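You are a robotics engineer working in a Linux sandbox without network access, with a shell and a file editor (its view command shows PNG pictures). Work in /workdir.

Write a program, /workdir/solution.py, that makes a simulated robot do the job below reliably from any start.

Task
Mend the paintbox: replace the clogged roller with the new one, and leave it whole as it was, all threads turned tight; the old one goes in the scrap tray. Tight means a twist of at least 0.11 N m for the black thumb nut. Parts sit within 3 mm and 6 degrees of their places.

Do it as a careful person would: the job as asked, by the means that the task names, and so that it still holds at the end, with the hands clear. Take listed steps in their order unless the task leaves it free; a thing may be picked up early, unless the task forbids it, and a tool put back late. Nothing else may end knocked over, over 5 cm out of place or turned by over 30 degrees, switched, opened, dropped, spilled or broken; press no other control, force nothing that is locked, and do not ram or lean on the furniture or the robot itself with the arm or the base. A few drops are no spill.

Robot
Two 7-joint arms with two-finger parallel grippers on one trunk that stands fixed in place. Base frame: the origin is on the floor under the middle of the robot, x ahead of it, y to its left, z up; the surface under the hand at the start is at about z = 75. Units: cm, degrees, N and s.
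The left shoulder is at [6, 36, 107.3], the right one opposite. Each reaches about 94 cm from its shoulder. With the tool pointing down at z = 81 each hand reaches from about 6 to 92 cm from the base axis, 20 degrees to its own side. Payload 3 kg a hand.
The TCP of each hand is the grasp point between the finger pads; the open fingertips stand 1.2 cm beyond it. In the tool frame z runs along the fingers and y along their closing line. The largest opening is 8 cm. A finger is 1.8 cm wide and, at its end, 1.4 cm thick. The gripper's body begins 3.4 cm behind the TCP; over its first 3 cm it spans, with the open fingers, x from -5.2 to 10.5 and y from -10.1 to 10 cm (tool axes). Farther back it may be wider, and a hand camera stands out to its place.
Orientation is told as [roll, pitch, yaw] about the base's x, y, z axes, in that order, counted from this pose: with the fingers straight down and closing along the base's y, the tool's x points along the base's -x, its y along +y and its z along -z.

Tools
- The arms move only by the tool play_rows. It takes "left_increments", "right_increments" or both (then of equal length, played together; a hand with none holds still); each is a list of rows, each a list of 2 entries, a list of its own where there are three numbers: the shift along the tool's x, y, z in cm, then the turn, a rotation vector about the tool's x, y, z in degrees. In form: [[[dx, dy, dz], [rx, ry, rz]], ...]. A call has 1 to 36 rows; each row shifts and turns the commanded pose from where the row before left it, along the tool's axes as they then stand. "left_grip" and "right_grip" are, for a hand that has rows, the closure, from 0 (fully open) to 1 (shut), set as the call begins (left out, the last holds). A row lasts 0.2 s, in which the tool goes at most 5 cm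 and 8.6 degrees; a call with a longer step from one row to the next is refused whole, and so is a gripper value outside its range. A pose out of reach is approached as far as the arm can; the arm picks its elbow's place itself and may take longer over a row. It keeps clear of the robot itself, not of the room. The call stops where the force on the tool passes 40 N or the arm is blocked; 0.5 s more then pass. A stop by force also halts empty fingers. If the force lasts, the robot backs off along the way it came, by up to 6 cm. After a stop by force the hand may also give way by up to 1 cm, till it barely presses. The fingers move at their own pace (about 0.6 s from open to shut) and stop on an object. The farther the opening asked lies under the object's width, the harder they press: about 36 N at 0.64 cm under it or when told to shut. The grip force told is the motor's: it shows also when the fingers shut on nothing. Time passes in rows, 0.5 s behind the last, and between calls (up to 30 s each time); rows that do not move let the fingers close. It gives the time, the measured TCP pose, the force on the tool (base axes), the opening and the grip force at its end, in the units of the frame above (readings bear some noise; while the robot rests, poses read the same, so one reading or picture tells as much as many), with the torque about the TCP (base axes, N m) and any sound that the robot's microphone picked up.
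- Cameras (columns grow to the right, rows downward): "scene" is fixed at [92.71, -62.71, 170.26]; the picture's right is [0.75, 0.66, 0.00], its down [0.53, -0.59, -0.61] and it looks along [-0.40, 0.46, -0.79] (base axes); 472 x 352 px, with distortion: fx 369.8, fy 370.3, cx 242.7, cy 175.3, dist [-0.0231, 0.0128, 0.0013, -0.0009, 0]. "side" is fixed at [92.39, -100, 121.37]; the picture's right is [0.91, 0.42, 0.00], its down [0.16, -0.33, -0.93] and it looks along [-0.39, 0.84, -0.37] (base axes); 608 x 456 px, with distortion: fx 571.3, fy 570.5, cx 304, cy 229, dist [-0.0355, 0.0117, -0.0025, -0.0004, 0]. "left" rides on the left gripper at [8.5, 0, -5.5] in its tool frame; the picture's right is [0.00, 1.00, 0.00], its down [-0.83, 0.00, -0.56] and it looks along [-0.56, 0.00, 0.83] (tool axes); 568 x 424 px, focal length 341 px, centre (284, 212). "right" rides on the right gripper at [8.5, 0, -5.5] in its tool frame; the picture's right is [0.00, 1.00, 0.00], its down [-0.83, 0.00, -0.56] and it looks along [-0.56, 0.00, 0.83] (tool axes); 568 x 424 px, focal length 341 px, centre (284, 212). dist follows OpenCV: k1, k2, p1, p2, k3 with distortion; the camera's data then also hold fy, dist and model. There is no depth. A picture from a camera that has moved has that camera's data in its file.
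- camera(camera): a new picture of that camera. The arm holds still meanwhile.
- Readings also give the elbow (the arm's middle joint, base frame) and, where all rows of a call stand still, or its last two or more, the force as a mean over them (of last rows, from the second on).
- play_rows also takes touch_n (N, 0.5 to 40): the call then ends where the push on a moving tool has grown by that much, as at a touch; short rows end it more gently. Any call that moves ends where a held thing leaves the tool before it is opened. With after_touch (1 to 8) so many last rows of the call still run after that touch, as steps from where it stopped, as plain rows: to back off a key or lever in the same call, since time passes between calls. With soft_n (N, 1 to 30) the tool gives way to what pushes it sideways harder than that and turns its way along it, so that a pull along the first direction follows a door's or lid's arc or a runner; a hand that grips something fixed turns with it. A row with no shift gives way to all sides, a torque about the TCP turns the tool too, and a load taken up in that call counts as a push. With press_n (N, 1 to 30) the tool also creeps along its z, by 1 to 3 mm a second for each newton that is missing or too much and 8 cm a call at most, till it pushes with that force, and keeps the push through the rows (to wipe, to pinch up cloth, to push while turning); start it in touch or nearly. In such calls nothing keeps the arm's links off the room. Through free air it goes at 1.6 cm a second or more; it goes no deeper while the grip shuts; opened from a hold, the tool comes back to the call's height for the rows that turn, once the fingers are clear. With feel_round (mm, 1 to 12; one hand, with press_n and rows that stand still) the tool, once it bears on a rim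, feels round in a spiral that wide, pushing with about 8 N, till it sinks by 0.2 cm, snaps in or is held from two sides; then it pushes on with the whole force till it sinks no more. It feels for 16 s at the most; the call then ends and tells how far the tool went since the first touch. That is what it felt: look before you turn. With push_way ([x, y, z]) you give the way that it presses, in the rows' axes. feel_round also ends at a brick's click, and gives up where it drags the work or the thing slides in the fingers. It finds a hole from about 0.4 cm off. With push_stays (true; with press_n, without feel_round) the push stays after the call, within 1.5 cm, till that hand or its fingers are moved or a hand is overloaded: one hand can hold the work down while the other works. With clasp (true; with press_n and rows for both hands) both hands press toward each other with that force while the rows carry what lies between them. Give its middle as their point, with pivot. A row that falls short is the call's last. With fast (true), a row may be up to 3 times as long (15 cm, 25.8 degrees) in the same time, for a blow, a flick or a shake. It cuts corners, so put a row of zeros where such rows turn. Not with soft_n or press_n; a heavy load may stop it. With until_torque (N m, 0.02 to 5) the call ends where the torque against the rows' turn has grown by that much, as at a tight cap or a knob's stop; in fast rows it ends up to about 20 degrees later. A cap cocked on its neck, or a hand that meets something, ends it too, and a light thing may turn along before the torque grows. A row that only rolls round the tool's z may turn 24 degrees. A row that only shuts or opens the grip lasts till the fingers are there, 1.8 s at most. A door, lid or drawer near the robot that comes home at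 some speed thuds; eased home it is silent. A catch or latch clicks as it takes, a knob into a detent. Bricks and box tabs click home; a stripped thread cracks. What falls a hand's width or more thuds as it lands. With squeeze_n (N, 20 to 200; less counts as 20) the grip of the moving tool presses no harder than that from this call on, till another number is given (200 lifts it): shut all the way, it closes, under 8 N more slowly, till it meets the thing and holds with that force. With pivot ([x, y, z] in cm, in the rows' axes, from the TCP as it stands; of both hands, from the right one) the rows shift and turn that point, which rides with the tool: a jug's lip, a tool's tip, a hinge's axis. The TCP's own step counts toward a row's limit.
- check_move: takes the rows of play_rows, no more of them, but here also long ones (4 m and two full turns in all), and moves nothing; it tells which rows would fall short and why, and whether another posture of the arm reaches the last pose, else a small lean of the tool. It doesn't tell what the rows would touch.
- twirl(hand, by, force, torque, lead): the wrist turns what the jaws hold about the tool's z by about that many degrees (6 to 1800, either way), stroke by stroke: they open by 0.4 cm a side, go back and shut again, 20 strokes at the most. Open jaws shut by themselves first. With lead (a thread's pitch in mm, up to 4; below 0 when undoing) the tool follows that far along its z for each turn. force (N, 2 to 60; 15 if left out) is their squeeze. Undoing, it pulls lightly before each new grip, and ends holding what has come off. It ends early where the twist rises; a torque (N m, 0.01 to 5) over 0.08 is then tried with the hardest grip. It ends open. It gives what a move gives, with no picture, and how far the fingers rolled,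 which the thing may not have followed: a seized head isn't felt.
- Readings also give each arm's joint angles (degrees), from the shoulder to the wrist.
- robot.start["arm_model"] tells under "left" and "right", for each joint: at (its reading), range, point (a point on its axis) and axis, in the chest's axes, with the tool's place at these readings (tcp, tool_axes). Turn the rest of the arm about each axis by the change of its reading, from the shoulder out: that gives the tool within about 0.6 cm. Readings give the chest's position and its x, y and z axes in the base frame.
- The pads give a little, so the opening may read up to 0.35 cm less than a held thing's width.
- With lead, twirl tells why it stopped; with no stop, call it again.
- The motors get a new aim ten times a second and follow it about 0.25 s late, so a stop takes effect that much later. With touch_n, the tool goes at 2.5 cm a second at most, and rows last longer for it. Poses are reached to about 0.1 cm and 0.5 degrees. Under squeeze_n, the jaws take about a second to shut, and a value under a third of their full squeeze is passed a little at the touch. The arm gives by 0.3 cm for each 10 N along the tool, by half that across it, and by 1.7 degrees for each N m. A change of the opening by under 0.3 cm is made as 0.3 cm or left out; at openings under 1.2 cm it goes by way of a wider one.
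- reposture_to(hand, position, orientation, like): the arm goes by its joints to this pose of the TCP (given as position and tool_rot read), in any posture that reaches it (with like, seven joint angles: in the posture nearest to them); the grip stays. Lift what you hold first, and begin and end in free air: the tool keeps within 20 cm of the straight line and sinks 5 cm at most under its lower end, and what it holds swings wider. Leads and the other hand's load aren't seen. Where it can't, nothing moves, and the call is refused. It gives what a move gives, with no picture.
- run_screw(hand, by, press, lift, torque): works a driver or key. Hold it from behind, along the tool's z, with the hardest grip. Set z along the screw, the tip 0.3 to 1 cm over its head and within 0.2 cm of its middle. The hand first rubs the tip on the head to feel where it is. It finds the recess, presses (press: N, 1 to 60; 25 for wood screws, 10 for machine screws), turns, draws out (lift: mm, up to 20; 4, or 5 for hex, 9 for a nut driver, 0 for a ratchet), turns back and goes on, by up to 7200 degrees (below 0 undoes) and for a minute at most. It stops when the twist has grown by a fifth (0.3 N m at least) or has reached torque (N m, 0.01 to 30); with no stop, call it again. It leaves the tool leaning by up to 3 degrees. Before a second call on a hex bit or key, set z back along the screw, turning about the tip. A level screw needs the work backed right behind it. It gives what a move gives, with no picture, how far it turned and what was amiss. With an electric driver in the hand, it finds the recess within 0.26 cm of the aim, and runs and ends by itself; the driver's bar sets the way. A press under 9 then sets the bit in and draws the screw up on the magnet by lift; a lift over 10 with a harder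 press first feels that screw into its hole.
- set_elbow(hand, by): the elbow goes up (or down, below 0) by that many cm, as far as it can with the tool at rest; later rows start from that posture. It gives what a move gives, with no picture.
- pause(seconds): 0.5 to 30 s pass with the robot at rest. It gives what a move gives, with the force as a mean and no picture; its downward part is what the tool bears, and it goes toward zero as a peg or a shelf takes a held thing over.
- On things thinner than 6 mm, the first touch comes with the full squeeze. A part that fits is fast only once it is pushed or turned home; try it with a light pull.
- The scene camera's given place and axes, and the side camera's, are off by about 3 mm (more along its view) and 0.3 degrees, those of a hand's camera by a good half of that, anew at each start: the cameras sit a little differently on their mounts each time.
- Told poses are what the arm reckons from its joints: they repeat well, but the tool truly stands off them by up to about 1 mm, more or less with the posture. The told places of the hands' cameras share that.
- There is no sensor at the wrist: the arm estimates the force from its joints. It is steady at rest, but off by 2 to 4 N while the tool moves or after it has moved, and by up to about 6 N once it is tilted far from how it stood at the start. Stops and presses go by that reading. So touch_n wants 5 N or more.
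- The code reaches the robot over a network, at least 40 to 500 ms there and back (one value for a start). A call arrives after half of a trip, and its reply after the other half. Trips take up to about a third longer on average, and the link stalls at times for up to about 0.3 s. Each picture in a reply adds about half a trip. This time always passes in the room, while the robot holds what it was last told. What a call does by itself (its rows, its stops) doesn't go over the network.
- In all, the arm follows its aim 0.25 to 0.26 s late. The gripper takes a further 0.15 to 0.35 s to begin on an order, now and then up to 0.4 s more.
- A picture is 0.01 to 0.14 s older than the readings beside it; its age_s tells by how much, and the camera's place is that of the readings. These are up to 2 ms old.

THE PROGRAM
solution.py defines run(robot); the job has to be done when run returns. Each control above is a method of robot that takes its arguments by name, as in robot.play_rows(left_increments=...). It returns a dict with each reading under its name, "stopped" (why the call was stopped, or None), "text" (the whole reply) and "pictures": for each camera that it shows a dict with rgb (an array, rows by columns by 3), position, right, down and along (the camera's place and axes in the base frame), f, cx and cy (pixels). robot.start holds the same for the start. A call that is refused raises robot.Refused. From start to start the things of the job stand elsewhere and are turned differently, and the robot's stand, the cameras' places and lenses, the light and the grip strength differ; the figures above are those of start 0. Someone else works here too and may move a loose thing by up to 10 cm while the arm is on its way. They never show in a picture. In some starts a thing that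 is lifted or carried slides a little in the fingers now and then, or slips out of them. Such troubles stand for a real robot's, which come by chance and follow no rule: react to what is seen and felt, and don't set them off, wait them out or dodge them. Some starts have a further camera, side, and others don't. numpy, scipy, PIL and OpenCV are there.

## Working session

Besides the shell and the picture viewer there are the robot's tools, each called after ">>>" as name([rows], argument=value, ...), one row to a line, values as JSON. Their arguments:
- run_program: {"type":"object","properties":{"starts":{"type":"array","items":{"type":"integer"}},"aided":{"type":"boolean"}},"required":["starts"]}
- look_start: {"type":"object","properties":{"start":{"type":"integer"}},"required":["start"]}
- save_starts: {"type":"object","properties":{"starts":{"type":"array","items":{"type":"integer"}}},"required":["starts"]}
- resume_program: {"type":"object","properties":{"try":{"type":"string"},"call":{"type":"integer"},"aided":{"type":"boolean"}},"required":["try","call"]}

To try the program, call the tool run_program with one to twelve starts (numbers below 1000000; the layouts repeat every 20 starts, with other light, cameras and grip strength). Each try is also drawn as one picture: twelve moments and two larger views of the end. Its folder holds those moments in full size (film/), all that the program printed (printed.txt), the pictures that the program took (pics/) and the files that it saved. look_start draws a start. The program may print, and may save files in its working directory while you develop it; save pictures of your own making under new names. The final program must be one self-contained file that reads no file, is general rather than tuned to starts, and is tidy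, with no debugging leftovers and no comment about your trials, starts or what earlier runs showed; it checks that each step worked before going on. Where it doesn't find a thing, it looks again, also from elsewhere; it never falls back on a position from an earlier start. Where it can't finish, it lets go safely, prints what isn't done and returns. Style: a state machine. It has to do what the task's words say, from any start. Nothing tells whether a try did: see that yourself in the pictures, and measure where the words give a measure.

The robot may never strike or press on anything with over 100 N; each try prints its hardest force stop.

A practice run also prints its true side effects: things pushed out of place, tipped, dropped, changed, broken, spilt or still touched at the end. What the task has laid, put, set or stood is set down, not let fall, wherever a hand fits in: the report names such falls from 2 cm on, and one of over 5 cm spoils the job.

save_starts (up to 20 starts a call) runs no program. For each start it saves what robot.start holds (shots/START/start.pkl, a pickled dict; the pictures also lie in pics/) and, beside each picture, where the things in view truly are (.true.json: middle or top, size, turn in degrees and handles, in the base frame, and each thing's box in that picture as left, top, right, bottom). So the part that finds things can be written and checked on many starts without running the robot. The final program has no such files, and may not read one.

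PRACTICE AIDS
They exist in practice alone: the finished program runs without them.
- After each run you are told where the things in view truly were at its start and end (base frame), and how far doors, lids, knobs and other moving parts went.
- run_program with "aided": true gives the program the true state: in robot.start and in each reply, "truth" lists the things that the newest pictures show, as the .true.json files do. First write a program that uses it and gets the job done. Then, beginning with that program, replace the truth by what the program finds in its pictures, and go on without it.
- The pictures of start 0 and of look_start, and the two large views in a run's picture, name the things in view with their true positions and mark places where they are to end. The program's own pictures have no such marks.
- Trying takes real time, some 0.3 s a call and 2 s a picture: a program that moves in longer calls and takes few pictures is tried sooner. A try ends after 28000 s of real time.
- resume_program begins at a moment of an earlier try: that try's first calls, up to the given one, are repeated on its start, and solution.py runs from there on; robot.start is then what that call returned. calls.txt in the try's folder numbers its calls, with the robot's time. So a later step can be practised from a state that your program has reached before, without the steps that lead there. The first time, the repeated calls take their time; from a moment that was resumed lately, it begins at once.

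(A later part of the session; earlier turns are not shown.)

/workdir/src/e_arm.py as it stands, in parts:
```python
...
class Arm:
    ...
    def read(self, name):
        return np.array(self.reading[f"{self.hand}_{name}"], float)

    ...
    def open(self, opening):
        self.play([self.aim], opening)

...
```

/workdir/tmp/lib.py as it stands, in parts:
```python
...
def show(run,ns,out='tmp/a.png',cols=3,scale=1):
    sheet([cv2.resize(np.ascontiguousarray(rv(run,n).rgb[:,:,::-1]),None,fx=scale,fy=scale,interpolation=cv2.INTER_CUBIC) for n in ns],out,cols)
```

>>> run_program(starts=[40,41,42,43,44,45,46,47,49,50], aided=true)

```text
start 40: the program ran to its end; ended at 983 s after 783 calls; force stops 0; side effects: none; picture: runs/016_start40/film.png
truly, at the start (base frame, cm): paintbox middle [48.9, 2.5, 77.8], turned 44.0 degrees; new roller middle [56.2, -17.4, 77.7], turned 81.0 degrees; roller cover middle [48.9, 2.5, 80.0], turned 44.0 degrees; black thumb nut middle [45.2, -1.1, 80.2], turned 44.0 degrees; black thumb nut middle [52.6, 6.2, 80.2], turned 44.0 degrees; clogged roller middle [48.9, 2.5, 78.4], turned 44.0 degrees; scrap tin top [39.8, 23.2, 75.4], turned -59.0 degrees; rivet press ram middle [69.0, 30.0, 89.5], slid to -0.0 (shut 0.0, open 2.6); rivet press lever middle [72.8, 33.4, 103.9], turned to -0.0 degrees (shut 0.0, open 55.0); brown whisker middle [58.8, 20.4, 75.6], turned -62.0 degrees; crooked brown whisker middle [60.9, 20.9, 75.6], turned 144.0 degrees; brown nose middle [60.1, 18.1, 75.5], turned 96.0 degrees; brown cat holder middle [59.4, 18.0, 75.3], turned 96.0 degrees; brown whisker middle [59.4, 15.5, 75.6], turned 74.0 degrees; brown whisker middle [61.3, 15.7, 75.6], turned -62.0 degrees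; roller rest middle [56.2, -17.4, 76.4], turned 81.0 degrees
truly, at the end (base frame, cm): paintbox middle [49.0, 2.6, 77.8], turned 44.0 degrees; new roller middle [48.9, 2.7, 78.4], turned 44.0 degrees; roller cover middle [49.0, 2.7, 80.0], turned 44.0 degrees; black thumb nut middle [45.3, -1.0, 80.2], turned 48.0 degrees; black thumb nut middle [52.7, 6.3, 80.2], turned -98.0 degrees; clogged roller middle [39.7, 23.9, 77.0], turned 31.0 degrees; scrap tin top [39.8, 23.2, 75.4], turned -59.0 degrees; leaflet middle [42.7, -44.7, 88.3], turned -88.0 degrees; hot stamp lever middle [71.9, 57.6, 105.0], turned to -0.0 degrees (shut 0.0, open 55.0); rivet press lever middle [72.8, 33.4, 103.9], turned to -0.0 degrees (shut 0.0, open 55.0)
truly, parts that move: rivet press ram slides from 0 (shut) to 26 (open) mm: -0 at the start, -0 to -0 on the way, -0 at the end; rivet press lever turns from 0 (shut) to 55 (open) degrees: -0 at the start, -0 to -0 on the way, -0 at the end; hot stamp lever turns from 0 (shut) to 55 (open) degrees: -0 at the start, -0 to -0 on the way, -0 at the end
The paintbox is mended.

start 41: the program ran to its end; ended at 1203 s after 715 calls; force stops 0; side effects: none; picture: runs/016_start41/film.png
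truly, at the start (base frame, cm): paintbox middle [35.5, 9.0, 77.8], turned 72.0 degrees; new roller middle [55.7, -1.5, 77.7], turned 95.0 degrees; roller cover middle [35.5, 9.0, 80.0], turned 72.0 degrees; black thumb nut middle [33.9, 4.1, 80.2], turned 72.0 degrees; black thumb nut middle [37.1, 14.0, 80.2], turned 72.0 degrees; clogged roller middle [35.5, 9.0, 78.4], turned 72.0 degrees; scrap tin top [41.9, 29.9, 75.4], turned -85.0 degrees; rivet press lever middle [72.8, 43.4, 103.9], turned to -0.0 degrees (shut 0.0, open 55.0); rivet press ram middle [69.0, 40.0, 89.5], slid to -0.0 (shut 0.0, open 2.6); roller rest middle [55.7, -1.5, 76.4], turned 95.0 degrees; hot stamp lever middle [71.9, 67.6, 105.0], turned to -0.0 degrees (shut 0.0, open 55.0); leather patch middle [68.7, -0.3, 75.6], turned 105.0 degrees; leather patch middle [68.7, -0.5, 75.4], turned 107.0 degrees; leaflet middle [38.9, -31.1, 88.3], turned -91.0 degrees; leather patch middle [68.7, -0.5, 75.2], turned 107.0 degrees; leather patch middle [68.8, -0.1, 75.3], turned 104.0 degrees
truly, at the end (base frame, cm): paintbox middle [35.4, 9.1, 77.8], turned 72.0 degrees; new roller middle [35.5, 9.1, 78.4], turned 72.0 degrees; roller cover middle [35.5, 9.1, 80.0], turned 72.0 degrees; black thumb nut middle [33.8, 4.2, 80.2], turned 48.0 degrees; black thumb nut middle [37.0, 14.1, 80.2], turned 147.0 degrees; clogged roller middle [41.9, 30.1, 77.0], turned 50.0 degrees; scrap tin top [41.9, 29.9, 75.4], turned -85.0 degrees; leaflet middle [38.9, -31.1, 88.3], turned -91.0 degrees; rivet press lever middle [72.8, 43.4, 103.9], turned to -0.0 degrees (shut 0.0, open 55.0)
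truly, parts that move: rivet press lever turns from 0 (shut) to 55 (open) degrees: -0 at the start, -0 to -0 on the way, -0 at the end; rivet press ram slides from 0 (shut) to 26 (open) mm: -0 at the start, -0 to -0 on the way, -0 at the end; hot stamp lever turns from 0 (shut) to 55 (open) degrees: -0 at the start, -0 to -0 on the way, -0 at the end
Trouble in state carry: the paintbox isn't where it was
Trouble in state carry: the paintbox isn't where it was
Trouble in state tighten: the first nut or the paintbox has moved
The paintbox is mended.

start 42: the program ran to its end; ended at 1053 s after 660 calls; force stops 0; side effects: none; picture: runs/016_start42/film.png
truly, at the start (base frame, cm): paintbox middle [47.2, 4.0, 77.8], turned 101.0 degrees; new roller middle [52.8, -11.7, 77.7], turned 90.0 degrees; roller cover middle [47.2, 4.0, 80.0], turned 101.0 degrees; black thumb nut middle [48.2, -1.1, 80.2], turned 101.0 degrees; black thumb nut middle [46.2, 9.1, 80.2], turned 101.0 degrees; clogged roller middle [47.2, 4.0, 78.4], turned 101.0 degrees; scrap tin top [35.2, 23.3, 75.4], turned -102.0 degrees; rivet press ram middle [69.0, 35.0, 89.5], slid to -0.0 (shut 0.0, open 2.6); rivet press lever middle [72.8, 38.4, 103.9], turned to -0.0 degrees (shut 0.0, open 55.0); brown whisker middle [58.8, 25.4, 75.6], turned -62.0 degrees; crooked brown whisker middle [60.9, 25.9, 75.6], turned 144.0 degrees; brown nose middle [60.1, 23.1, 75.5], turned 96.0 degrees; brown cat holder middle [59.4, 23.0, 75.3], turned 96.0 degrees; brown whisker middle [59.4, 20.5, 75.6], turned 74.0 degrees; brown whisker middle [61.3, 20.7, 75.6], turned -62.0 degrees; nylon mallet middle [64.3, 46.3, 77.0], turned -1.0 degrees
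truly, at the end (base frame, cm): paintbox middle [47.2, 4.0, 77.8], turned 100.0 degrees; new roller middle [47.3, 4.0, 78.4], turned 100.0 degrees; roller cover middle [47.2, 4.0, 80.0], turned 100.0 degrees; black thumb nut middle [48.1, -1.1, 80.2], turned -162.0 degrees; black thumb nut middle [50.1, 18.8, 76.1], turned 69.0 degrees; clogged roller middle [35.1, 23.5, 77.0], turned 33.0 degrees; scrap tin top [35.2, 23.3, 75.4], turned -102.0 degrees; leaflet middle [41.1, -40.9, 88.3], turned -86.0 degrees; rivet press lever middle [72.8, 38.4, 103.9], turned to -0.0 degrees (shut 0.0, open 55.0); roller rest middle [52.8, -11.7, 76.4], turned 90.0 degrees
truly, parts that move: rivet press ram slides from 0 (shut) to 26 (open) mm: -0 at the start, -0 to -0 on the way, -0 at the end; rivet press lever turns from 0 (shut) to 55 (open) degrees: -0 at the start, -0 to -0 on the way, -0 at the end
Trouble in state lift: stopped in row 4 (left hand): the held thing left the tool; the commanded pose is now the measured one
Trouble in state approach: the second nut isn't where it was
Trouble in state plan: neither arm has room to move the second nut
Trouble in state plan: neither arm has room to move the second nut
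Trouble in state plan: neither arm has room to move the second nut
Trouble in state plan: neither arm has room to move the second nut
Trouble in state plan: neither arm has room to move the second nut
Trouble in state plan: neither arm has room to move the second nut
Trouble in state plan: neither arm has room to move the second nut
Trouble in state plan: neither arm has room to move the second nut
Trouble in state plan: neither arm has room to move the second nut
Trouble in state plan: neither arm has room to move the second nut
Trouble in state plan: neither arm has room to move the second nut
Trouble in state plan: neither arm has room to move the second nut
Trouble in state plan: neither arm has room to move the second nut
Trouble in state plan: neither arm has room to move the second nut
Trouble in state plan: neither arm has room to move the second nut
Trouble in state plan: neither arm has room to move the second nut
Trouble in state plan: neither arm has room to move the second nut
Trouble in state plan: neither arm has room to move the second nut
Trouble in state plan: neither arm has room to move the second nut
Not finished: the second nut isn't done; the second nut isn't done

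start 43: the program ran to its end; ended at 1192 s after 736 calls; force stops 0; side effects: none; picture: runs/016_start43/film.png
truly, at the start (base frame, cm): paintbox middle [44.7, -5.4, 77.8], turned 78.0 degrees; new roller middle [56.6, -15.7, 77.7], turned 69.0 degrees; roller cover middle [44.7, -5.4, 80.0], turned 78.0 degrees; black thumb nut middle [43.7, -10.5, 80.2], turned 78.0 degrees; black thumb nut middle [45.7, -0.3, 80.2], turned 78.0 degrees; clogged roller middle [44.7, -5.4, 78.4], turned 78.0 degrees; scrap tin top [44.7, 14.5, 75.4], turned -76.0 degrees; rivet press ram middle [69.0, 25.0, 89.5], slid to -0.0 (shut 0.0, open 2.6); rivet press lever middle [72.8, 28.4, 103.9], turned to -0.0 degrees (shut 0.0, open 55.0); brown whisker middle [59.4, 10.5, 75.6], turned 74.0 degrees; scrap tray middle [44.7, 14.5, 76.4], turned -76.0 degrees; brown whisker middle [58.8, 15.5, 75.6], turned -62.0 degrees; brown nose middle [60.1, 13.1, 75.5], turned 96.0 degrees; brown cat holder middle [59.3, 13.0, 75.3], turned 96.0 degrees; brown whisker middle [61.3, 10.7, 75.6], turned -62.0 degrees; crooked brown whisker middle [60.9, 15.9, 75.6], turned 144.0 degrees
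truly, at the end (base frame, cm): paintbox middle [44.7, -5.4, 77.8], turned 78.0 degrees; new roller middle [44.6, -5.4, 78.4], turned 78.0 degrees; roller cover middle [44.6, -5.4, 80.0], turned 78.0 degrees; black thumb nut middle [43.6, -10.5, 80.2], turned 121.0 degrees; black thumb nut middle [45.8, -0.3, 80.2], turned 86.0 degrees; clogged roller middle [44.6, 14.5, 77.0], turned -165.0 degrees; scrap tin top [44.7, 14.5, 75.4], turned -76.0 degrees; leaflet middle [40.3, -50.7, 88.3], turned -88.0 degrees; hot stamp lever middle [71.9, 52.6, 105.0], turned to -0.0 degrees (shut 0.0, open 55.0)
truly, parts that move: rivet press ram slides from 0 (shut) to 26 (open) mm: -0 at the start, -0 to -0 on the way, -0 at the end; rivet press lever turns from 0 (shut) to 55 (open) degrees: -0 at the start, -0 to -0 on the way, -0 at the end; hot stamp lever turns from 0 (shut) to 55 (open) degrees: -0 at the start, -0 to -0 on the way, -0 at the end
Trouble in state screw: the second nut or the paintbox has moved
The paintbox is mended.

start 44: the program ran to its end; ended at 1220 s after 703 calls; force stops 0; side effects: none; picture: runs/016_start44/film.png
truly, at the start (base frame, cm): paintbox middle [58.6, -9.9, 77.8], turned 66.0 degrees; new roller middle [66.6, -28.2, 77.7], turned 101.0 degrees; roller cover middle [58.6, -9.9, 80.0], turned 66.0 degrees; black thumb nut middle [56.5, -14.6, 80.2], turned 66.0 degrees; black thumb nut middle [60.7, -5.1, 80.2], turned 66.0 degrees; clogged roller middle [58.6, -9.9, 78.4], turned 66.0 degrees; scrap tin top [48.5, 13.5, 75.4], turned -98.0 degrees; scrap tray middle [48.5, 13.5, 76.4], turned -98.0 degrees; rivet press ram middle [79.0, 20.0, 89.5], slid to -0.0 (shut 0.0, open 2.6); rivet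 press lever middle [82.8, 23.4, 103.9], turned to -0.0 degrees (shut 0.0, open 55.0); brown whisker middle [68.8, 10.4, 75.6], turned -62.0 degrees; brown nose middle [70.1, 8.1, 75.5], turned 96.0 degrees; crooked brown whisker middle [70.9, 10.9, 75.6], turned 144.0 degrees; brown whisker middle [69.4, 5.5, 75.6], turned 74.0 degrees; brown cat holder middle [69.4, 8.0, 75.3], turned 96.0 degrees; brown whisker middle [71.3, 5.7, 75.6], turned -62.0 degrees
truly, at the end (base frame, cm): paintbox middle [58.6, -9.9, 77.8], turned 65.0 degrees; new roller middle [58.5, -9.9, 78.4], turned 65.0 degrees; roller cover middle [58.6, -9.9, 80.0], turned 65.0 degrees; black thumb nut middle [56.3, -14.6, 80.2], turned -146.0 degrees; black thumb nut middle [60.8, -5.2, 80.2], turned 48.0 degrees; clogged roller middle [48.2, 13.7, 77.0], turned 38.0 degrees; scrap tin top [48.5, 13.5, 75.4], turned -98.0 degrees; leaflet middle [50.1, -55.7, 88.3], turned -93.0 degrees
truly, parts that move: rivet press ram slides from 0 (shut) to 26 (open) mm: -0 at the start, -0 to -0 on the way, -0 at the end; rivet press lever turns from 0 (shut) to 55 (open) degrees: -0 at the start, -0 to -0 on the way, -0 at the end; hot stamp lever turns from 0 (shut) to 55 (open) degrees: -0 at the start, -0 to -0 on the way, -0 at the end
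Trouble in state set_on_stud: the first nut didn't go onto its stud
Trouble in state set_on_stud: the first nut didn't go onto its stud
The paintbox is mended.

start 45: the program ran to its end; ended at 875 s after 503 calls; force stops 0; side effects: none; picture: runs/016_start45/film.png
truly, at the start (base frame, cm): paintbox middle [52.9, 1.9, 77.8], turned 95.0 degrees; new roller middle [64.0, -10.8, 77.7], turned 102.0 degrees; roller cover middle [52.9, 1.9, 80.0], turned 95.0 degrees; black thumb nut middle [53.4, -3.3, 80.2], turned 95.0 degrees; black thumb nut middle [52.4, 7.1, 80.2], turned 95.0 degrees; clogged roller middle [52.9, 1.9, 78.4], turned 95.0 degrees; scrap tin top [49.6, 24.3, 75.4], turned -70.0 degrees; roller rest middle [64.0, -10.8, 76.4], turned 102.0 degrees; leaflet middle [54.0, -41.5, 88.3], turned -91.0 degrees; scrap tray middle [49.6, 24.3, 76.4], turned -70.0 degrees; leather patch middle [78.7, -5.3, 75.6], turned 105.0 degrees; leather patch middle [78.7, -5.5, 75.4], turned 107.0 degrees; leather patch middle [78.7, -5.5, 75.2], turned 107.0 degrees; leather patch middle [78.8, -5.1, 75.3], turned 104.0 degrees; leather patch middle [78.7, -5.2, 75.1], turned 105.0 degrees; double-sided tape roll middle [90.2, -25.4, 76.2], turned 90.0 degrees
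truly, at the end (base frame, cm): paintbox middle [53.0, 1.9, 77.8], turned 95.0 degrees; new roller middle [53.0, 1.8, 78.4], turned 96.0 degrees; roller cover middle [42.6, 2.4, 76.5], turned -135.0 degrees; black thumb nut middle [40.1, 7.4, 75.7], turned 66.0 degrees; black thumb nut middle [42.7, 12.4, 75.7], turned 108.0 degrees; clogged roller middle [49.8, 24.3, 77.0], turned 20.0 degrees; scrap tin top [49.6, 24.3, 75.4], turned -70.0 degrees; scrap tray middle [49.6, 24.3, 76.4], turned -70.0 degrees; roller rest middle [64.0, -10.8, 76.4], turned 102.0 degrees; brown cat holder middle [69.3, 23.0, 75.3], turned 96.0 degrees; brown whisker middle [68.8, 25.5, 75.6], turned -62.0 degrees; crooked brown whisker middle [70.9, 25.9, 75.6], turned 144.0 degrees; leather patch middle [78.7, -5.3, 75.6], turned 105.0 degrees; leather patch middle [78.8, -5.1, 75.3], turned 104.0 degrees; pattern sheet middle [78.8, 9.6, 75.0], its own corners [[85.2, 9.9, 75.2], [80.6, 15.7, 75.0], [72.3, 9.2, 75.0], [76.9, 3.4, 75.0]], 100% lying open; memo pad middle [78.8, 10.7, 75.4], turned 136.0 degrees
truly, parts that move: rivet press lever turns from 0 (shut) to 55 (open) degrees: -0 at the start, -0 to -0 on the way, -0 at the end; rivet press ram slides from 0 (shut) to 26 (open) mm: -0 at the start, -0 to -0 on the way, -0 at the end
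Trouble in state approach: the cover isn't where it was
Trouble in state set_down: the cover met something 0.4 cm too high
Trouble in state set_down: the cover met something 0.4 cm too high
Trouble in state set_down: the cover met something 0.4 cm too high
Trouble in state set_down: the cover met something 0.4 cm too high
Trouble in state set_down: the cover met something 0.4 cm too high
Trouble in state set_down: the cover met something 0.4 cm too high
Trouble in state set_down: the cover met something 0.4 cm too high
Trouble in state set_down: the cover met something 0.5 cm too high
Trouble in state set_down: the cover met something 0.7 cm too high
Trouble in state set_down: the cover met something 0.4 cm too high
Trouble in state set_down: the cover met something 0.4 cm too high
Trouble in state set_down: the cover met something 0.5 cm too high
Trouble in state set_down: the cover met something 0.7 cm too high
Trouble in state set_down: the cover met something 0.7 cm too high
Trouble in state set_down: the cover met something 0.4 cm too high
Trouble in state set_down: the cover met something 0.4 cm too high
Trouble in state set_down: the cover met something 0.5 cm too high
Trouble in state set_down: the cover met something 0.6 cm too high
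Trouble in state set_down: the cover met something 0.6 cm too high
Trouble in state set_down: the cover met something 0.4 cm too high
Not finished: the cover isn't done; the first nut isn't done; the second nut isn't done

start 46: the program ran to its end; ended at 652 s after 492 calls; force stops 1, the hardest at 70 N; side effects: none; picture: runs/016_start46/film.png
truly, at the start (base frame, cm): paintbox middle [50.4, 5.0, 77.8], turned 61.0 degrees; new roller middle [64.1, 1.2, 77.7], turned 65.0 degrees; roller cover middle [50.4, 5.0, 80.0], turned 61.0 degrees; black thumb nut middle [47.8, 0.5, 80.2], turned 61.0 degrees; black thumb nut middle [52.9, 9.6, 80.2], turned 61.0 degrees; clogged roller middle [50.4, 5.0, 78.4], turned 61.0 degrees; scrap tin top [49.0, 33.2, 75.4], turned -64.0 degrees; rivet press lever middle [82.8, 43.4, 103.9], turned to -0.0 degrees (shut 0.0, open 55.0); rivet press ram middle [79.0, 40.0, 89.5], slid to -0.0 (shut 0.0, open 2.6); roller rest middle [64.1, 1.2, 76.4], turned 65.0 degrees; brown whisker middle [68.8, 30.5, 75.6], turned -62.0 degrees; crooked brown whisker middle [70.9, 30.9, 75.6], turned 144.0 degrees; brown nose middle [70.1, 28.1, 75.5], turned 96.0 degrees; brown whisker middle [69.4, 25.5, 75.6], turned 74.0 degrees; brown cat holder middle [69.3, 28.0, 75.3], turned 96.0 degrees; scrap tray middle [49.0, 33.2, 76.4], turned -64.0 degrees
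truly, at the end (base frame, cm): paintbox middle [50.4, 5.1, 77.8], turned 61.0 degrees; new roller middle [64.1, 1.2, 77.7], turned 65.0 degrees; roller cover middle [50.4, 5.1, 80.0], turned 61.0 degrees; black thumb nut middle [52.5, 22.3, 75.7], turned 90.0 degrees; black thumb nut middle [42.5, 19.9, 75.7], turned 69.0 degrees; clogged roller middle [50.4, 5.1, 78.4], turned 61.0 degrees; scrap tin top [49.0, 33.2, 75.4], turned -64.0 degrees; leaflet middle [49.0, -32.3, 88.3], turned -92.0 degrees; roller rest middle [64.1, 1.2, 76.4], turned 65.0 degrees
truly, parts that move: rivet press lever turns from 0 (shut) to 55 (open) degrees: -0 at the start, -0 to -0 on the way, -0 at the end; rivet press ram slides from 0 (shut) to 26 (open) mm: -0 at the start, -0 to -0 on the way, -0 at the end
Trouble in state release: the second nut isn't where it was
Trouble in state lift: stopped in row 6 (left hand): the held thing left the tool; the commanded pose is now the measured one
Trouble in state approach: stopped in row 3 (left hand): the force on the tool passed its limit at 70 N (the readings are from after the stop); the commanded pose is now the measured one
Trouble in state approach: the cover isn't where it was
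Trouble in state plan: neither arm has room to move the cover
Trouble in state plan: neither arm has room to move the cover
Trouble in state plan: neither arm has room to move the cover
Trouble in state plan: neither arm has room to move the cover
Trouble in state plan: neither arm has room to move the cover
Trouble in state plan: neither arm has room to move the cover
Trouble in state plan: neither arm has room to move the cover
Trouble in state plan: neither arm has room to move the cover
Trouble in state plan: neither arm has room to move the cover
Trouble in state plan: neither arm has room to move the cover
Trouble in state plan: neither arm has room to move the cover
Trouble in state plan: neither arm has room to move the cover
Trouble in state plan: neither arm has room to move the cover
Trouble in state plan: neither arm has room to move the cover
Trouble in state plan: neither arm has room to move the cover
Trouble in state plan: neither arm has room to move the cover
Trouble in state plan: neither arm has room to move the cover
Not finished: the cover isn't done; the clogged roller isn't done; the new roller isn't done

start 47: the program ran to its end; ended at 553 s after 401 calls; force stops 0; side effects: none; picture: runs/016_start47/film.png
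truly, at the start (base frame, cm): paintbox middle [63.5, 1.4, 77.8], turned 93.0 degrees; new roller middle [68.6, -12.2, 77.7], turned 80.0 degrees; roller cover middle [63.5, 1.4, 80.0], turned 93.0 degrees; black thumb nut middle [63.8, -3.7, 80.2], turned 93.0 degrees; black thumb nut middle [63.2, 6.6, 80.2], turned 93.0 degrees; clogged roller middle [63.5, 1.4, 78.4], turned 93.0 degrees; scrap tin top [58.4, 26.7, 75.4], turned -107.0 degrees; scrap tray middle [58.4, 26.7, 76.4], turned -107.0 degrees; rivet press ram middle [84.0, 30.0, 89.5], slid to -0.0 (shut 0.0, open 2.6); rivet press lever middle [87.8, 33.4, 103.9], turned to -0.0 degrees (shut 0.0, open 55.0); brown whisker middle [73.8, 20.4, 75.6], turned -62.0 degrees; crooked brown whisker middle [75.9, 20.9, 75.6], turned 144.0 degrees; brown nose middle [75.1, 18.1, 75.5], turned 96.0 degrees; brown cat holder middle [74.4, 18.0, 75.3], turned 96.0 degrees; brown whisker middle [74.4, 15.5, 75.6], turned 74.0 degrees; brown whisker middle [76.3, 15.7, 75.6], turned -62.0 degrees
truly, at the end (base frame, cm): paintbox middle [63.5, 1.5, 77.8], turned 93.0 degrees; new roller middle [68.6, -12.2, 77.7], turned 80.0 degrees; roller cover middle [63.5, 1.5, 80.0], turned 93.0 degrees; black thumb nut middle [49.9, 12.5, 75.7], turned 65.0 degrees; black thumb nut middle [47.3, 7.5, 75.7], turned 156.0 degrees; clogged roller middle [63.5, 1.5, 78.4], turned 93.0 degrees; roller rest middle [68.6, -12.2, 76.4], turned 80.0 degrees; brown whisker middle [74.4, 15.5, 75.6], turned 74.0 degrees; brown whisker middle [76.3, 15.7, 75.6], turned -62.0 degrees; brown cat holder middle [74.4, 18.0, 75.3], turned 96.0 degrees; brown nose middle [75.1, 18.1, 75.5], turned 96.0 degrees; pattern sheet middle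 [83.8, 4.6, 75.0], its own corners [[90.2, 4.9, 75.2], [85.6, 10.7, 75.0], [77.3, 4.2, 75.0], [81.9, -1.6, 75.0]], 100% lying open; memo pad middle [83.8, 5.6, 75.4], turned 136.0 degrees; brown whisker middle [73.8, 20.4, 75.6], turned -62.0 degrees; crooked brown whisker middle [75.9, 20.9, 75.6], turned 144.0 degrees; leather patch middle [83.7, -10.4, 75.6], turned 105.0 degrees
truly, parts that move: rivet press ram slides from 0 (shut) to 26 (open) mm: -0 at the start, -0 to -0 on the way, -0 at the end; rivet press lever turns from 0 (shut) to 55 (open) degrees: -0 at the start, -0 to -0 on the way, -0 at the end
Trouble in state approach: the arm has no free way
Trouble in state approach: the arm has no free way
Trouble in state approach: the arm has no free way
Trouble in state approach: the arm has no free way
Trouble in state approach: the arm has no free way
Trouble in state approach: the arm has no free way
Trouble in state approach: the arm has no free way
Trouble in state approach: the arm has no free way
Trouble in state approach: the arm has no free way
Trouble in state approach: the arm has no free way
Trouble in state approach: the arm has no free way
Trouble in state approach: the arm has no free way
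Trouble in state approach: the arm has no free way
Trouble in state approach: the arm has no free way
Trouble in state approach: the arm has no free way
Trouble in state approach: the arm has no free way
Trouble in state approach: the arm has no free way
Trouble in state approach: the arm has no free way
Trouble in state approach: the arm has no free way
Trouble in state approach: the arm has no free way
Trouble in state approach: the arm has no free way
Not finished: the cover isn't done; the clogged roller isn't done; the new roller isn't done

start 49: the program ran to its end; ended at 1056 s after 778 calls; force stops 0; side effects: none; picture: runs/016_start49/film.png
truly, at the start (base frame, cm): paintbox middle [53.0, 13.2, 77.8], turned 86.0 degrees; new roller middle [59.3, -0.8, 77.7], turned 76.0 degrees; roller cover middle [53.0, 13.2, 80.0], turned 86.0 degrees; black thumb nut middle [52.6, 8.0, 80.2], turned 86.0 degrees; black thumb nut middle [53.4, 18.4, 80.2], turned 86.0 degrees; clogged roller middle [53.0, 13.2, 78.4], turned 86.0 degrees; scrap tin top [44.2, 32.5, 75.4], turned -83.0 degrees; scrap tray middle [44.2, 32.5, 76.4], turned -83.0 degrees; brown whisker middle [63.8, 30.5, 75.6], turned -62.0 degrees; brown whisker middle [64.4, 25.5, 75.6], turned 74.0 degrees; brown nose middle [65.1, 28.1, 75.5], turned 96.0 degrees; brown cat holder middle [64.3, 28.0, 75.3], turned 96.0 degrees; crooked brown whisker middle [65.9, 30.9, 75.6], turned 144.0 degrees; rivet press ram middle [74.0, 40.0, 89.5], slid to -0.0 (shut 0.0, open 2.6); brown whisker middle [66.3, 25.7, 75.6], turned -62.0 degrees; roller rest middle [59.3, -0.8, 76.4], turned 76.0 degrees
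truly, at the end (base frame, cm): paintbox middle [53.1, 13.2, 77.8], turned 85.0 degrees; new roller middle [53.1, 13.2, 78.4], turned 85.0 degrees; roller cover middle [53.2, 13.2, 80.0], turned 85.0 degrees; black thumb nut middle [52.7, 8.0, 80.2], turned 50.0 degrees; black thumb nut middle [53.5, 18.4, 80.2], turned 140.0 degrees; clogged roller middle [44.3, 32.5, 77.0], turned 52.0 degrees; scrap tin top [44.2, 32.5, 75.4], turned -83.0 degrees; leaflet middle [43.1, -36.9, 88.3], turned -92.0 degrees
truly, parts that move: rivet press ram slides from 0 (shut) to 26 (open) mm: -0 at the start, -0 to -0 on the way, -0 at the end; rivet press lever turns from 0 (shut) to 55 (open) degrees: -0 at the start, -0 to -0 on the way, -0 at the end
Trouble in state approach: the first nut isn't where it was
Trouble in state set_on_stud: the second nut didn't go onto its stud
Trouble in state set_on_stud: the second nut didn't go onto its stud
The paintbox is mended.

start 50: the program ran to its end; ended at 1156 s after 611 calls; force stops 3, the hardest at 135 N; side effects: none; picture: runs/016_start50/film.png
truly, at the start (base frame, cm): paintbox middle [55.8, -4.1, 77.8], turned 79.0 degrees; new roller middle [51.4, -18.4, 77.7], turned 98.0 degrees; roller cover middle [55.8, -4.1, 80.0], turned 79.0 degrees; black thumb nut middle [54.8, -9.2, 80.2], turned 79.0 degrees; black thumb nut middle [56.8, 1.0, 80.2], turned 79.0 degrees; clogged roller middle [55.8, -4.1, 78.4], turned 79.0 degrees; scrap tin top [35.5, 9.1, 75.4], turned -101.0 degrees; rivet press lever middle [72.8, 28.4, 103.9], turned to -0.0 degrees (shut 0.0, open 55.0); rivet press ram middle [69.0, 25.0, 89.5], slid to -0.0 (shut 0.0, open 2.6); leaflet middle [42.1, -51.1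, 88.3], turned -94.0 degrees; roller rest middle [51.4, -18.4, 76.4], turned 98.0 degrees; crooked brown whisker middle [60.9, 15.9, 75.6], turned 144.0 degrees; brown whisker middle [58.8, 15.4, 75.6], turned -62.0 degrees; brown nose middle [60.1, 13.1, 75.5], turned 96.0 degrees; brown cat holder middle [59.4, 13.0, 75.3], turned 96.0 degrees; brown whisker middle [61.3, 10.7, 75.6], turned -62.0 degrees
truly, at the end (base frame, cm): paintbox middle [55.8, -4.1, 77.8], turned 79.0 degrees; new roller middle [55.7, -4.1, 78.4], turned 79.0 degrees; roller cover middle [55.9, -4.1, 80.0], turned 79.0 degrees; black thumb nut middle [40.3, -10.1, 75.7], turned 109.0 degrees; black thumb nut middle [47.7, 9.9, 75.7], turned 43.0 degrees; clogged roller middle [35.7, 8.4, 77.0], turned -12.0 degrees; scrap tin top [35.5, 8.9, 75.4], turned -101.0 degrees; roller rest middle [51.4, -18.5, 76.4], turned 98.0 degrees; scrap tray middle [35.5, 8.9, 76.4], turned -101.0 degrees; brown whisker middle [59.4, 10.5, 75.6], turned 74.0 degrees; leather patch middle [68.7, -15.4, 75.6], turned 105.0 degrees; leather patch middle [68.7, -15.5, 75.4], turned 106.0 degrees; leather patch middle [68.8, -15.1, 75.3], turned 104.0 degrees; brown whisker middle [61.3, 10.7, 75.6], turned -62.0 degrees; pattern sheet middle [68.8, -0.4, 75.0], its own corners [[75.2, -0.1, 75.2], [70.6, 5.7, 75.0], [62.3, -0.8, 75.0], [66.9, -6.6, 75.0]], 100% lying open; brown cat holder middle [59.4, 13.0, 75.3], turned 96.0 degrees
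truly, parts that move: rivet press lever turns from 0 (shut) to 55 (open) degrees: -0 at the start, -0 to -0 on the way, -0 at the end; rivet press ram slides from 0 (shut) to 26 (open) mm: -0 at the start, -0 to -0 on the way, -0 at the end
Trouble in state approach: the first nut isn't where it was
Trouble in state approach: stopped in row 3 (left hand): the force on the tool passed its limit at 103 N (the readings are from after the stop); the commanded pose is now the measured one
Trouble in state approach: stopped in row 3 (left hand): the force on the tool passed its limit at 104 N (the readings are from after the stop); the commanded pose is now the measured one
Trouble in state approach: stopped in row 3 (left hand): the force on the tool passed its limit at 135 N (the readings are from after the stop); the commanded pose is now the measured one
Trouble in state approach: the first nut isn't where it was
Trouble in state approach: the first nut isn't where it was
Trouble in state approach: the first nut isn't where it was
Trouble in state approach: the first nut isn't where it was
Trouble in state approach: the first nut isn't where it was
Trouble in state approach: the first nut isn't where it was
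Trouble in state approach: the first nut isn't where it was
Trouble in state approach: the first nut isn't where it was
Trouble in state approach: the first nut isn't where it was
Trouble in state approach: the first nut isn't where it was
Trouble in state approach: the first nut isn't where it was
Trouble in state approach: the first nut isn't where it was
Trouble in state approach: the first nut isn't where it was
Trouble in state approach: the first nut isn't where it was
Trouble in state approach: the first nut isn't where it was
Trouble in state approach: the first nut isn't where it was
Trouble in state approach: the first nut isn't where it was
Not finished: the first nut isn't done; the first nut isn't done; the second nut isn't done
```

```bash
cd /workdir; cat > tmp/lg.sh <<'E'
#!/bin/bash
# lg.sh run before after [nth trouble]
f=runs/$1/log.txt; n=$(grep -n "^## Trouble" $f | sed -n "${4:-1}p" | cut -d: -f1)
sed -n "$((n-$2)),$((n+$3))p" $f | grep -v "box moved" | cut -c1-${W:-190}
E
chmod +x tmp/lg.sh; tmp/lg.sh 016_start50 6 42; echo; grep -n "nut" runs/016_start50/log.txt | grep -E "sight|RELEASE" | head -5 | cut -c1-170
```

```text
    v69 seated cover [55.79, -4.01, 79.0] yaw 79.4 s0.95 c0.91 v1.00 m0.91 off [0.03, -0.03, 0.01] [-0.7, -0.2, 0.1] T[55.9, -4.1, 80.0] 79.0/0
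566 CHOOSE cover left
571 PLAN first nut left
    plan left room 7.1 joints [46.0, 7.0, -16.0, 93.0, 12.0, 97.0, 29.0] stroke 90 cpu 36
573 APPROACH first nut left
    v71 sight first nut [37.5, -5.07, 75.7] yaw -90.0 s0.98 c0.14 v1.00 m0.37  T[37.6, -5.1, 75.7] 63.0/0
## Trouble in state approach: the first nut isn't where it was
578 RECOVER first nut left
581 SEARCH first nut left
    v72 locate paintbox [39.7, 9.22, 75.0] yaw 77.9 s0.42 c0.42 v0.94 m0.27  T[55.8, -4.1, 77.8] 79.0/0
    v72 locate roller rest [51.37, -18.53, 75.0] yaw 98.0 s0.97 c0.67 v0.24 m0.31  T[51.4, -18.5, 76.4] 98.0/0
    v72 locate scrap tray [35.51, 8.77, 75.0] yaw -8.0 s0.61 c0.95 v1.00 m0.60  T[35.5, 9.1, 76.4] -101.0/0
    v72 lying first nut [28.01, 5.54, 75.7] yaw -0.0 s0.75 c1.00 v1.00 m0.75  T[37.6, -5.1, 75.7] 63.0/0
585 CHOOSE first nut left
600 PLAN first nut left
    plan left room 3.1 joints [46.0, 7.0, -16.0, 93.0, 12.0, 97.0, 29.0] stroke 90 cpu 44
601 APPROACH first nut left
    v74 sight first nut [29.35, 4.23, 75.7] yaw -90.0 s0.47 c0.46 v1.00 m0.32  T[37.6, -5.1, 75.7] 63.0/0
    !! 608.3 stops so far: 1, the hardest at 103 N | stopped in row 3 (left hand): the force on the tool passed its limit at 103 N (the readings are from after the stop); the commanded pose 
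## Trouble in state approach: stopped in row 3 (left hand): the force on the tool passed its limit at 103 N (the readings are from after the stop); the commanded pose is now the measured one
608 RECOVER first nut left
    !! 609.2 stops so far: 1, the hardest at 103 N
    !! 611.2 stops so far: 1, the hardest at 103 N
611 CHOOSE first nut left
    !! 615.3 stops so far: 1, the hardest at 103 N
    !! 616.3 stops so far: 1, the hardest at 103 N
616 PLAN first nut left
    plan left room 3.3 joints [46.0, 7.0, -16.0, 93.0, 12.0, 97.0, 29.0] stroke 90 cpu 44
    !! 617.7 stops so far: 1, the hardest at 103 N
618 APPROACH first nut left
    !! 621.6 stops so far: 1, the hardest at 103 N
    !! 622.6 stops so far: 1, the hardest at 103 N
    v76 sight first nut [29.2, 4.02, 75.7] yaw -90.0 s0.46 c0.66 v1.00 m0.37  T[37.6, -5.1, 75.7] 63.0/0
    !! 624.7 stops so far: 2, the hardest at 104 N | stopped in row 3 (left hand): the force on the tool passed its limit at 104 N (the readings are from after the stop); the commanded pose 
## Trouble in state approach: stopped in row 3 (left hand): the force on the tool passed its limit at 104 N (the readings are from after the stop); the commanded pose is now the measured one
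625 RECOVER first nut left
    !! 625.6 stops so far: 2, the hardest at 104 N
    !! 627.6 stops so far: 2, the hardest at 104 N
628 CHOOSE first nut left
    !! 631.6 stops so far: 2, the hardest at 104 N
    !! 632.5 stops so far: 2, the hardest at 104 N
632 PLAN first nut left
    plan left room 3.4 joints [46.0, 7.0, -16.0, 93.0, 12.0, 97.0, 29.0] stroke 90 cpu 45
    !! 634.1 stops so far: 2, the hardest at 104 N
634 APPROACH first nut left
    !! 638.1 stops so far: 2, the hardest at 104 N
    !! 639.0 stops so far: 2, the hardest at 104 N
    v78 sight first nut [29.19, 3.84, 75.7] yaw -90.0 s0.53 c0.67 v1.00 m0.43  T[37.6, -5.1, 75.7] 63.0/0
    !! 641.1 stops so far: 3, the hardest at 135 N | stopped in row 3 (left hand): the force on the tool passed its limit at 135 N (the readings are from after the stop); the commanded pose 

71:220 RELEASE second nut left
72:    v24 sight second nut [47.6, 9.97, 75.7] yaw -90.0 s0.93 c0.24 v1.00 m0.46  T[47.7, 9.9, 75.7] 43.0/0
124:380 RELEASE first nut left
125:    v42 sight first nut [37.51, -4.99, 75.7] yaw -90.0 s0.89 c0.30 v1.00 m0.49  T[37.6, -5.1, 75.7] 63.0/0
210:    v71 sight first nut [37.5, -5.07, 75.7] yaw -90.0 s0.98 c0.14 v1.00 m0.37  T[37.6, -5.1, 75.7] 63.0/0
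```

```bash
cd /workdir; python3 -c "
exec(open('tmp/lib.py').read())
show('016_start50',(70,71,72,74,76,42))"
```

```text
(no output)
```

View /workdir/tmp/a.png

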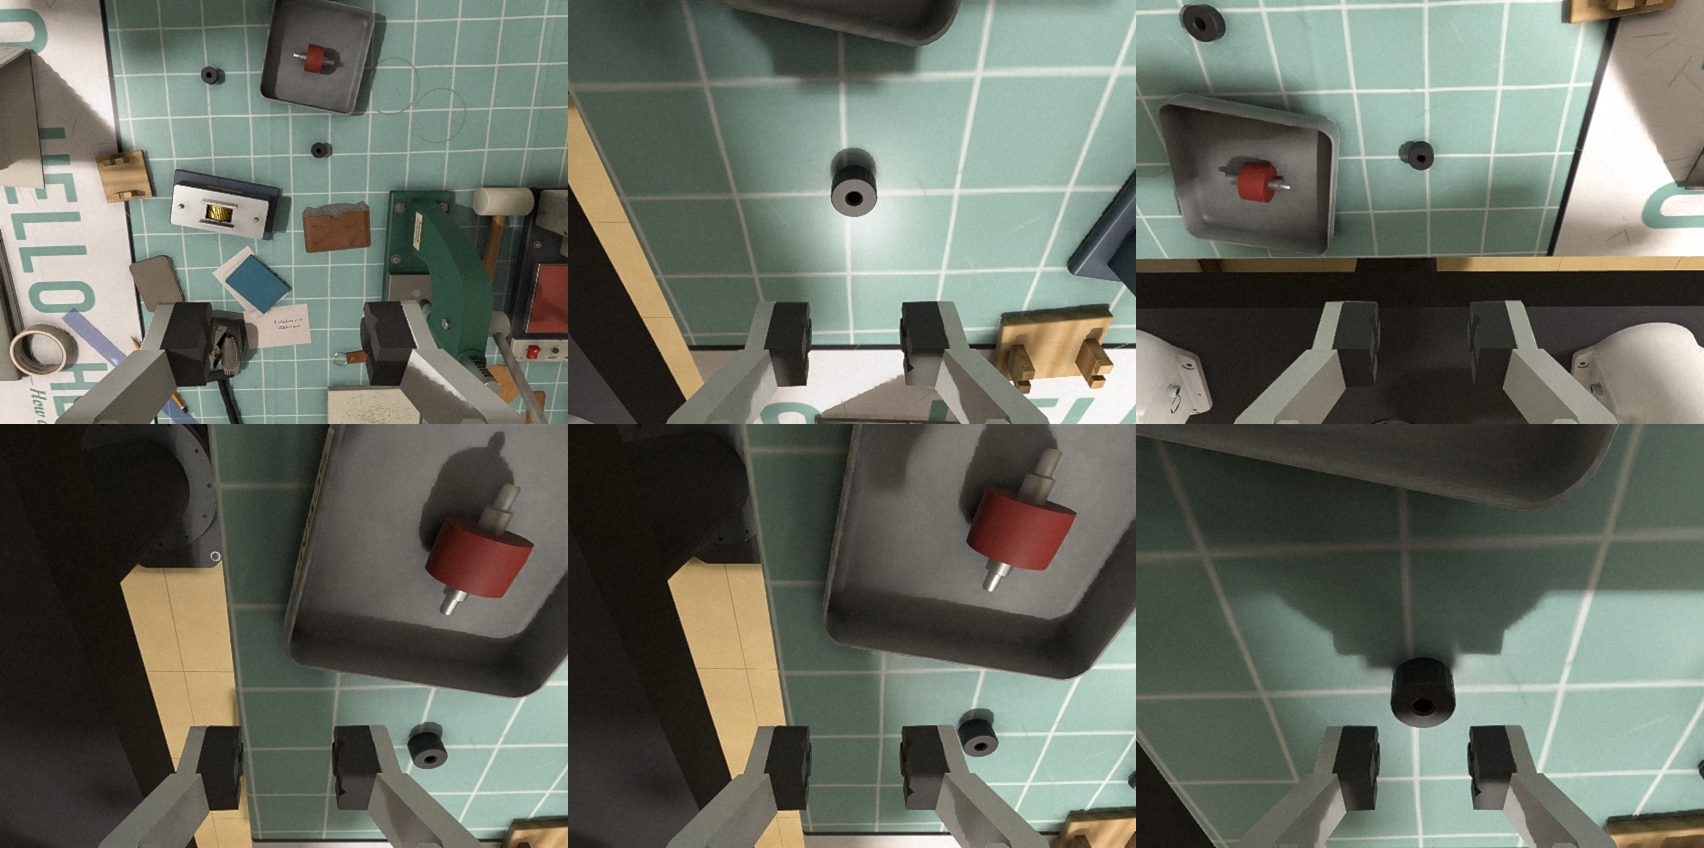

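```bash
cd /workdir; for s in 42 45; do echo "=== $s"; tmp/lg.sh 016_start$s 5 26; done
```

```text
=== 42
    v95 sight second nut [47.53, 20.0, 75.7] yaw -60.0 s0.83 c0.36 v1.00 m0.49  T[47.4, 19.9, 75.7] 61.0/0
    at part err [0.03, -0.03, -0.04] [0.0, -0.2, 0.0] F [-0.8, -0.4, 1.5] open 2.69
884 GRASP second nut left
895 LIFT second nut left
    !! 898.6 stopped in row 4 (left hand): the held thing left the tool; the commanded pose is now the measured one
## Trouble in state lift: stopped in row 4 (left hand): the held thing left the tool; the commanded pose is now the measured one
899 RECOVER second nut left
902 SEARCH second nut left
    v98 locate paintbox [47.28, 4.05, 75.0] yaw 100.4 s0.87 c0.81 v0.89 m0.78  T[47.2, 4.0, 77.8] 100.0/0
    v98 locate roller rest [52.92, -11.55, 75.0] yaw 89.6 s0.00 c0.00 v0.00 m0.00  
    v98 locate scrap tray [35.05, 23.22, 75.0] yaw -12.2 s0.82 c0.97 v0.34 m0.46  T[35.2, 23.3, 76.4] -102.0/0
    v98 seated second nut [46.4, 9.43, 80.19] yaw 100.4 s0.13 c0.01 v1.00 m0.01 off [30.53, -36.05, -77.28] [0.4, -0.4, 104.7] T[50.1, 18.8, 76.1] 69.0/90
    v98 seated second nut [46.22, 9.11, 80.44] yaw 100.4 s0.06 c0.00 v1.00 m0.00 off [30.37, -36.38, -77.03] [-1.0, -0.3, 104.7] T[48.1, -1.1, 80.2] -162.0/0
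    v98 seated second nut [46.63, 9.09, 80.91] yaw 100.4 s0.09 c0.00 v1.00 m0.00 off [30.78, -36.37, -76.55] [-1.4, -0.1, 104.7] T[48.1, -1.1, 80.2] -162.0/0
    v98 lying second nut [50.27, 18.87, 75.7] yaw 0.0 s0.75 c0.48 v1.00 m0.52  T[50.1, 18.8, 76.1] 69.0/90
908 CHOOSE second nut left
916 PLAN second nut left
    plan left room 3.6 joints [46.0, 7.0, -16.0, 93.0, 12.0, 97.0, 29.0] stroke 90 cpu 45
918 APPROACH second nut left
    v100 sight second nut [50.28, 18.77, 75.7] yaw -90.0 s0.38 c0.66 v1.00 m0.30  T[50.1, 18.8, 76.1] 69.0/90
## Trouble in state approach: the second nut isn't where it was
923 RECOVER second nut left
926 SEARCH second nut left
    v101 locate paintbox [47.3, 4.05, 75.0] yaw 100.3 s0.94 c0.89 v0.88 m0.89  T[47.2, 4.0, 77.8] 100.0/0
    v101 locate roller rest [52.92, -11.55, 75.0] yaw 89.6 s0.00 c0.00 v0.00 m0.00  
    v101 locate scrap tray [35.15, 23.69, 75.0] yaw -12.2 s1.00 c0.98 v0.21 m0.35  T[35.2, 23.3, 76.4] -102.0/0
    v101 seated second nut [46.5, 9.31, 80.23] yaw 100.3 s0.06 c0.01 v1.00 m0.01 off [19.03, -44.96, -70.47] [1.1, -0.6, 90.0] T[50.1, 18.8, 76.1] 69.0/90
    v101 seated second nut [46.31, 9.13, 80.45] yaw 100.3 s0.09 c0.00 v1.00 m0.01 off [18.8, -45.09, -70.25] [-1.0, 0.9, 90.0] T[50.1, 18.8, 76.1] 69.0/90
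    v101 seated second nut [46.37, 9.17, 80.82] yaw 100.3 s0.07 c0.00 v1.00 m0.00 off [18.88, -45.07, -69.88] [0.1, -0.3, 90.0] T[50.1, 18.8, 76.1] 69.0/90
    v101 lying second nut [44.4, 9.77, 75.7] yaw -0.0 s0.72 c0.61 v1.00 m0.56  T[50.1, 18.8, 76.1] 69.0/90
930 CHOOSE second nut left
939 PLAN second nut left
=== 45
526 PLAN cover left
    plan left room 8.0 joints [46.0, 7.0, -16.0, 93.0, 12.0, 97.0, 29.0] stroke 0 cpu 36
528 APPROACH cover left
    v65 sight cover [62.49, 12.6, 75.0] yaw 89.9 s0.95 c1.00 v1.00 m0.95  T[62.6, 12.5, 76.0] 90.0/0
    v66 sight cover [62.82, 12.12, 75.0] yaw 89.2 s0.34 c0.50 v0.97 m0.24  T[62.8, 7.4, 76.0] 89.0/0
## Trouble in state approach: the cover isn't where it was
536 RECOVER cover left
540 SEARCH cover left
    v67 locate paintbox [52.94, 1.88, 75.0] yaw 96.0 s0.77 c0.32 v0.69 m0.44  T[53.0, 1.9, 77.8] 95.0/0
    v67 locate roller rest [64.09, -10.93, 75.0] yaw 102.6 s0.85 c0.95 v0.60 m0.83  
    v67 locate scrap tray [49.66, 24.04, 75.0] yaw 20.2 s0.82 c0.99 v0.30 m0.40  T[49.6, 24.3, 76.4] -70.0/0
    v67 lying cover [62.74, 7.47, 75.0] yaw -90.7 s0.92 c0.97 v1.00 m0.91  T[62.8, 7.4, 76.0] 89.0/0
544 CHOOSE cover left
555 PLAN cover left
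    plan left room 2.0 joints [145.0, -22.0, -102.0, 93.0, -8.0, 97.0, 46.0] stroke 0 cpu 44
    posture left [145.0, -22.0, -102.0, 93.0, -8.0, 97.0, 46.0] -> [146.0, -24.0, -101.0, 92.0, -10.0, 97.0, 46.0] None
561 APPROACH cover left
    v69 sight cover [62.71, 7.46, 75.0] yaw -90.9 s0.94 c0.99 v1.00 m0.94  T[62.8, 7.4, 76.0] 89.0/0
    v70 sight cover [62.73, 7.43, 75.0] yaw -90.9 s0.95 c0.91 v1.00 m0.90  T[62.8, 7.4, 76.0] 89.0/0
    at part err [-0.02, -0.06, -0.04] [0.0, 0.1, -0.1] F [-0.7, -0.2, 2.6] open 4.62
572 GRASP cover left
573 LIFT cover left
    v71 in hand cover [62.7, 7.48, 82.51] yaw -90.9 s0.89 c0.85 v0.64 m0.82 grip [0.015, 0.0, 1.96] [-0.1, 0.1, -0.0] T[62.8, 7.5, 83.6] 89.0/0
577 CARRY cover left
    v72 in hand cover [42.49, 2.5, 77.31] yaw -135.0 s0.91 c0.89 v0.64 m0.86 grip [0.033, 0.003, 1.939] [0.1, 0.3, -0.1] T[42.6, 2.5, 78.4] 45.0/0
581 SET_DOWN cover left
    over err [-0.01, 0.04, 2.03] [0.0, 0.0, -0.0] F [-0.6, 0.9, 1.3] open 3.36
    down err [-0.05, 0.02, 0.42] [0.0, 0.0, -0.0] F [-1.9, 0.1, 3.4] open 3.36
## Trouble in state set_down: the cover met something 0.4 cm too high
588 RECOVER cover left
592 CARRY cover left
    v73 in hand cover [42.58, 2.61, 77.28] yaw -135.0 s0.88 c0.91 v0.64 m0.84 grip [0.124, 0.012, 1.917] [0.0, 3.9, -0.1] T[42.6, 2.5, 78.3] 45.0/3
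```

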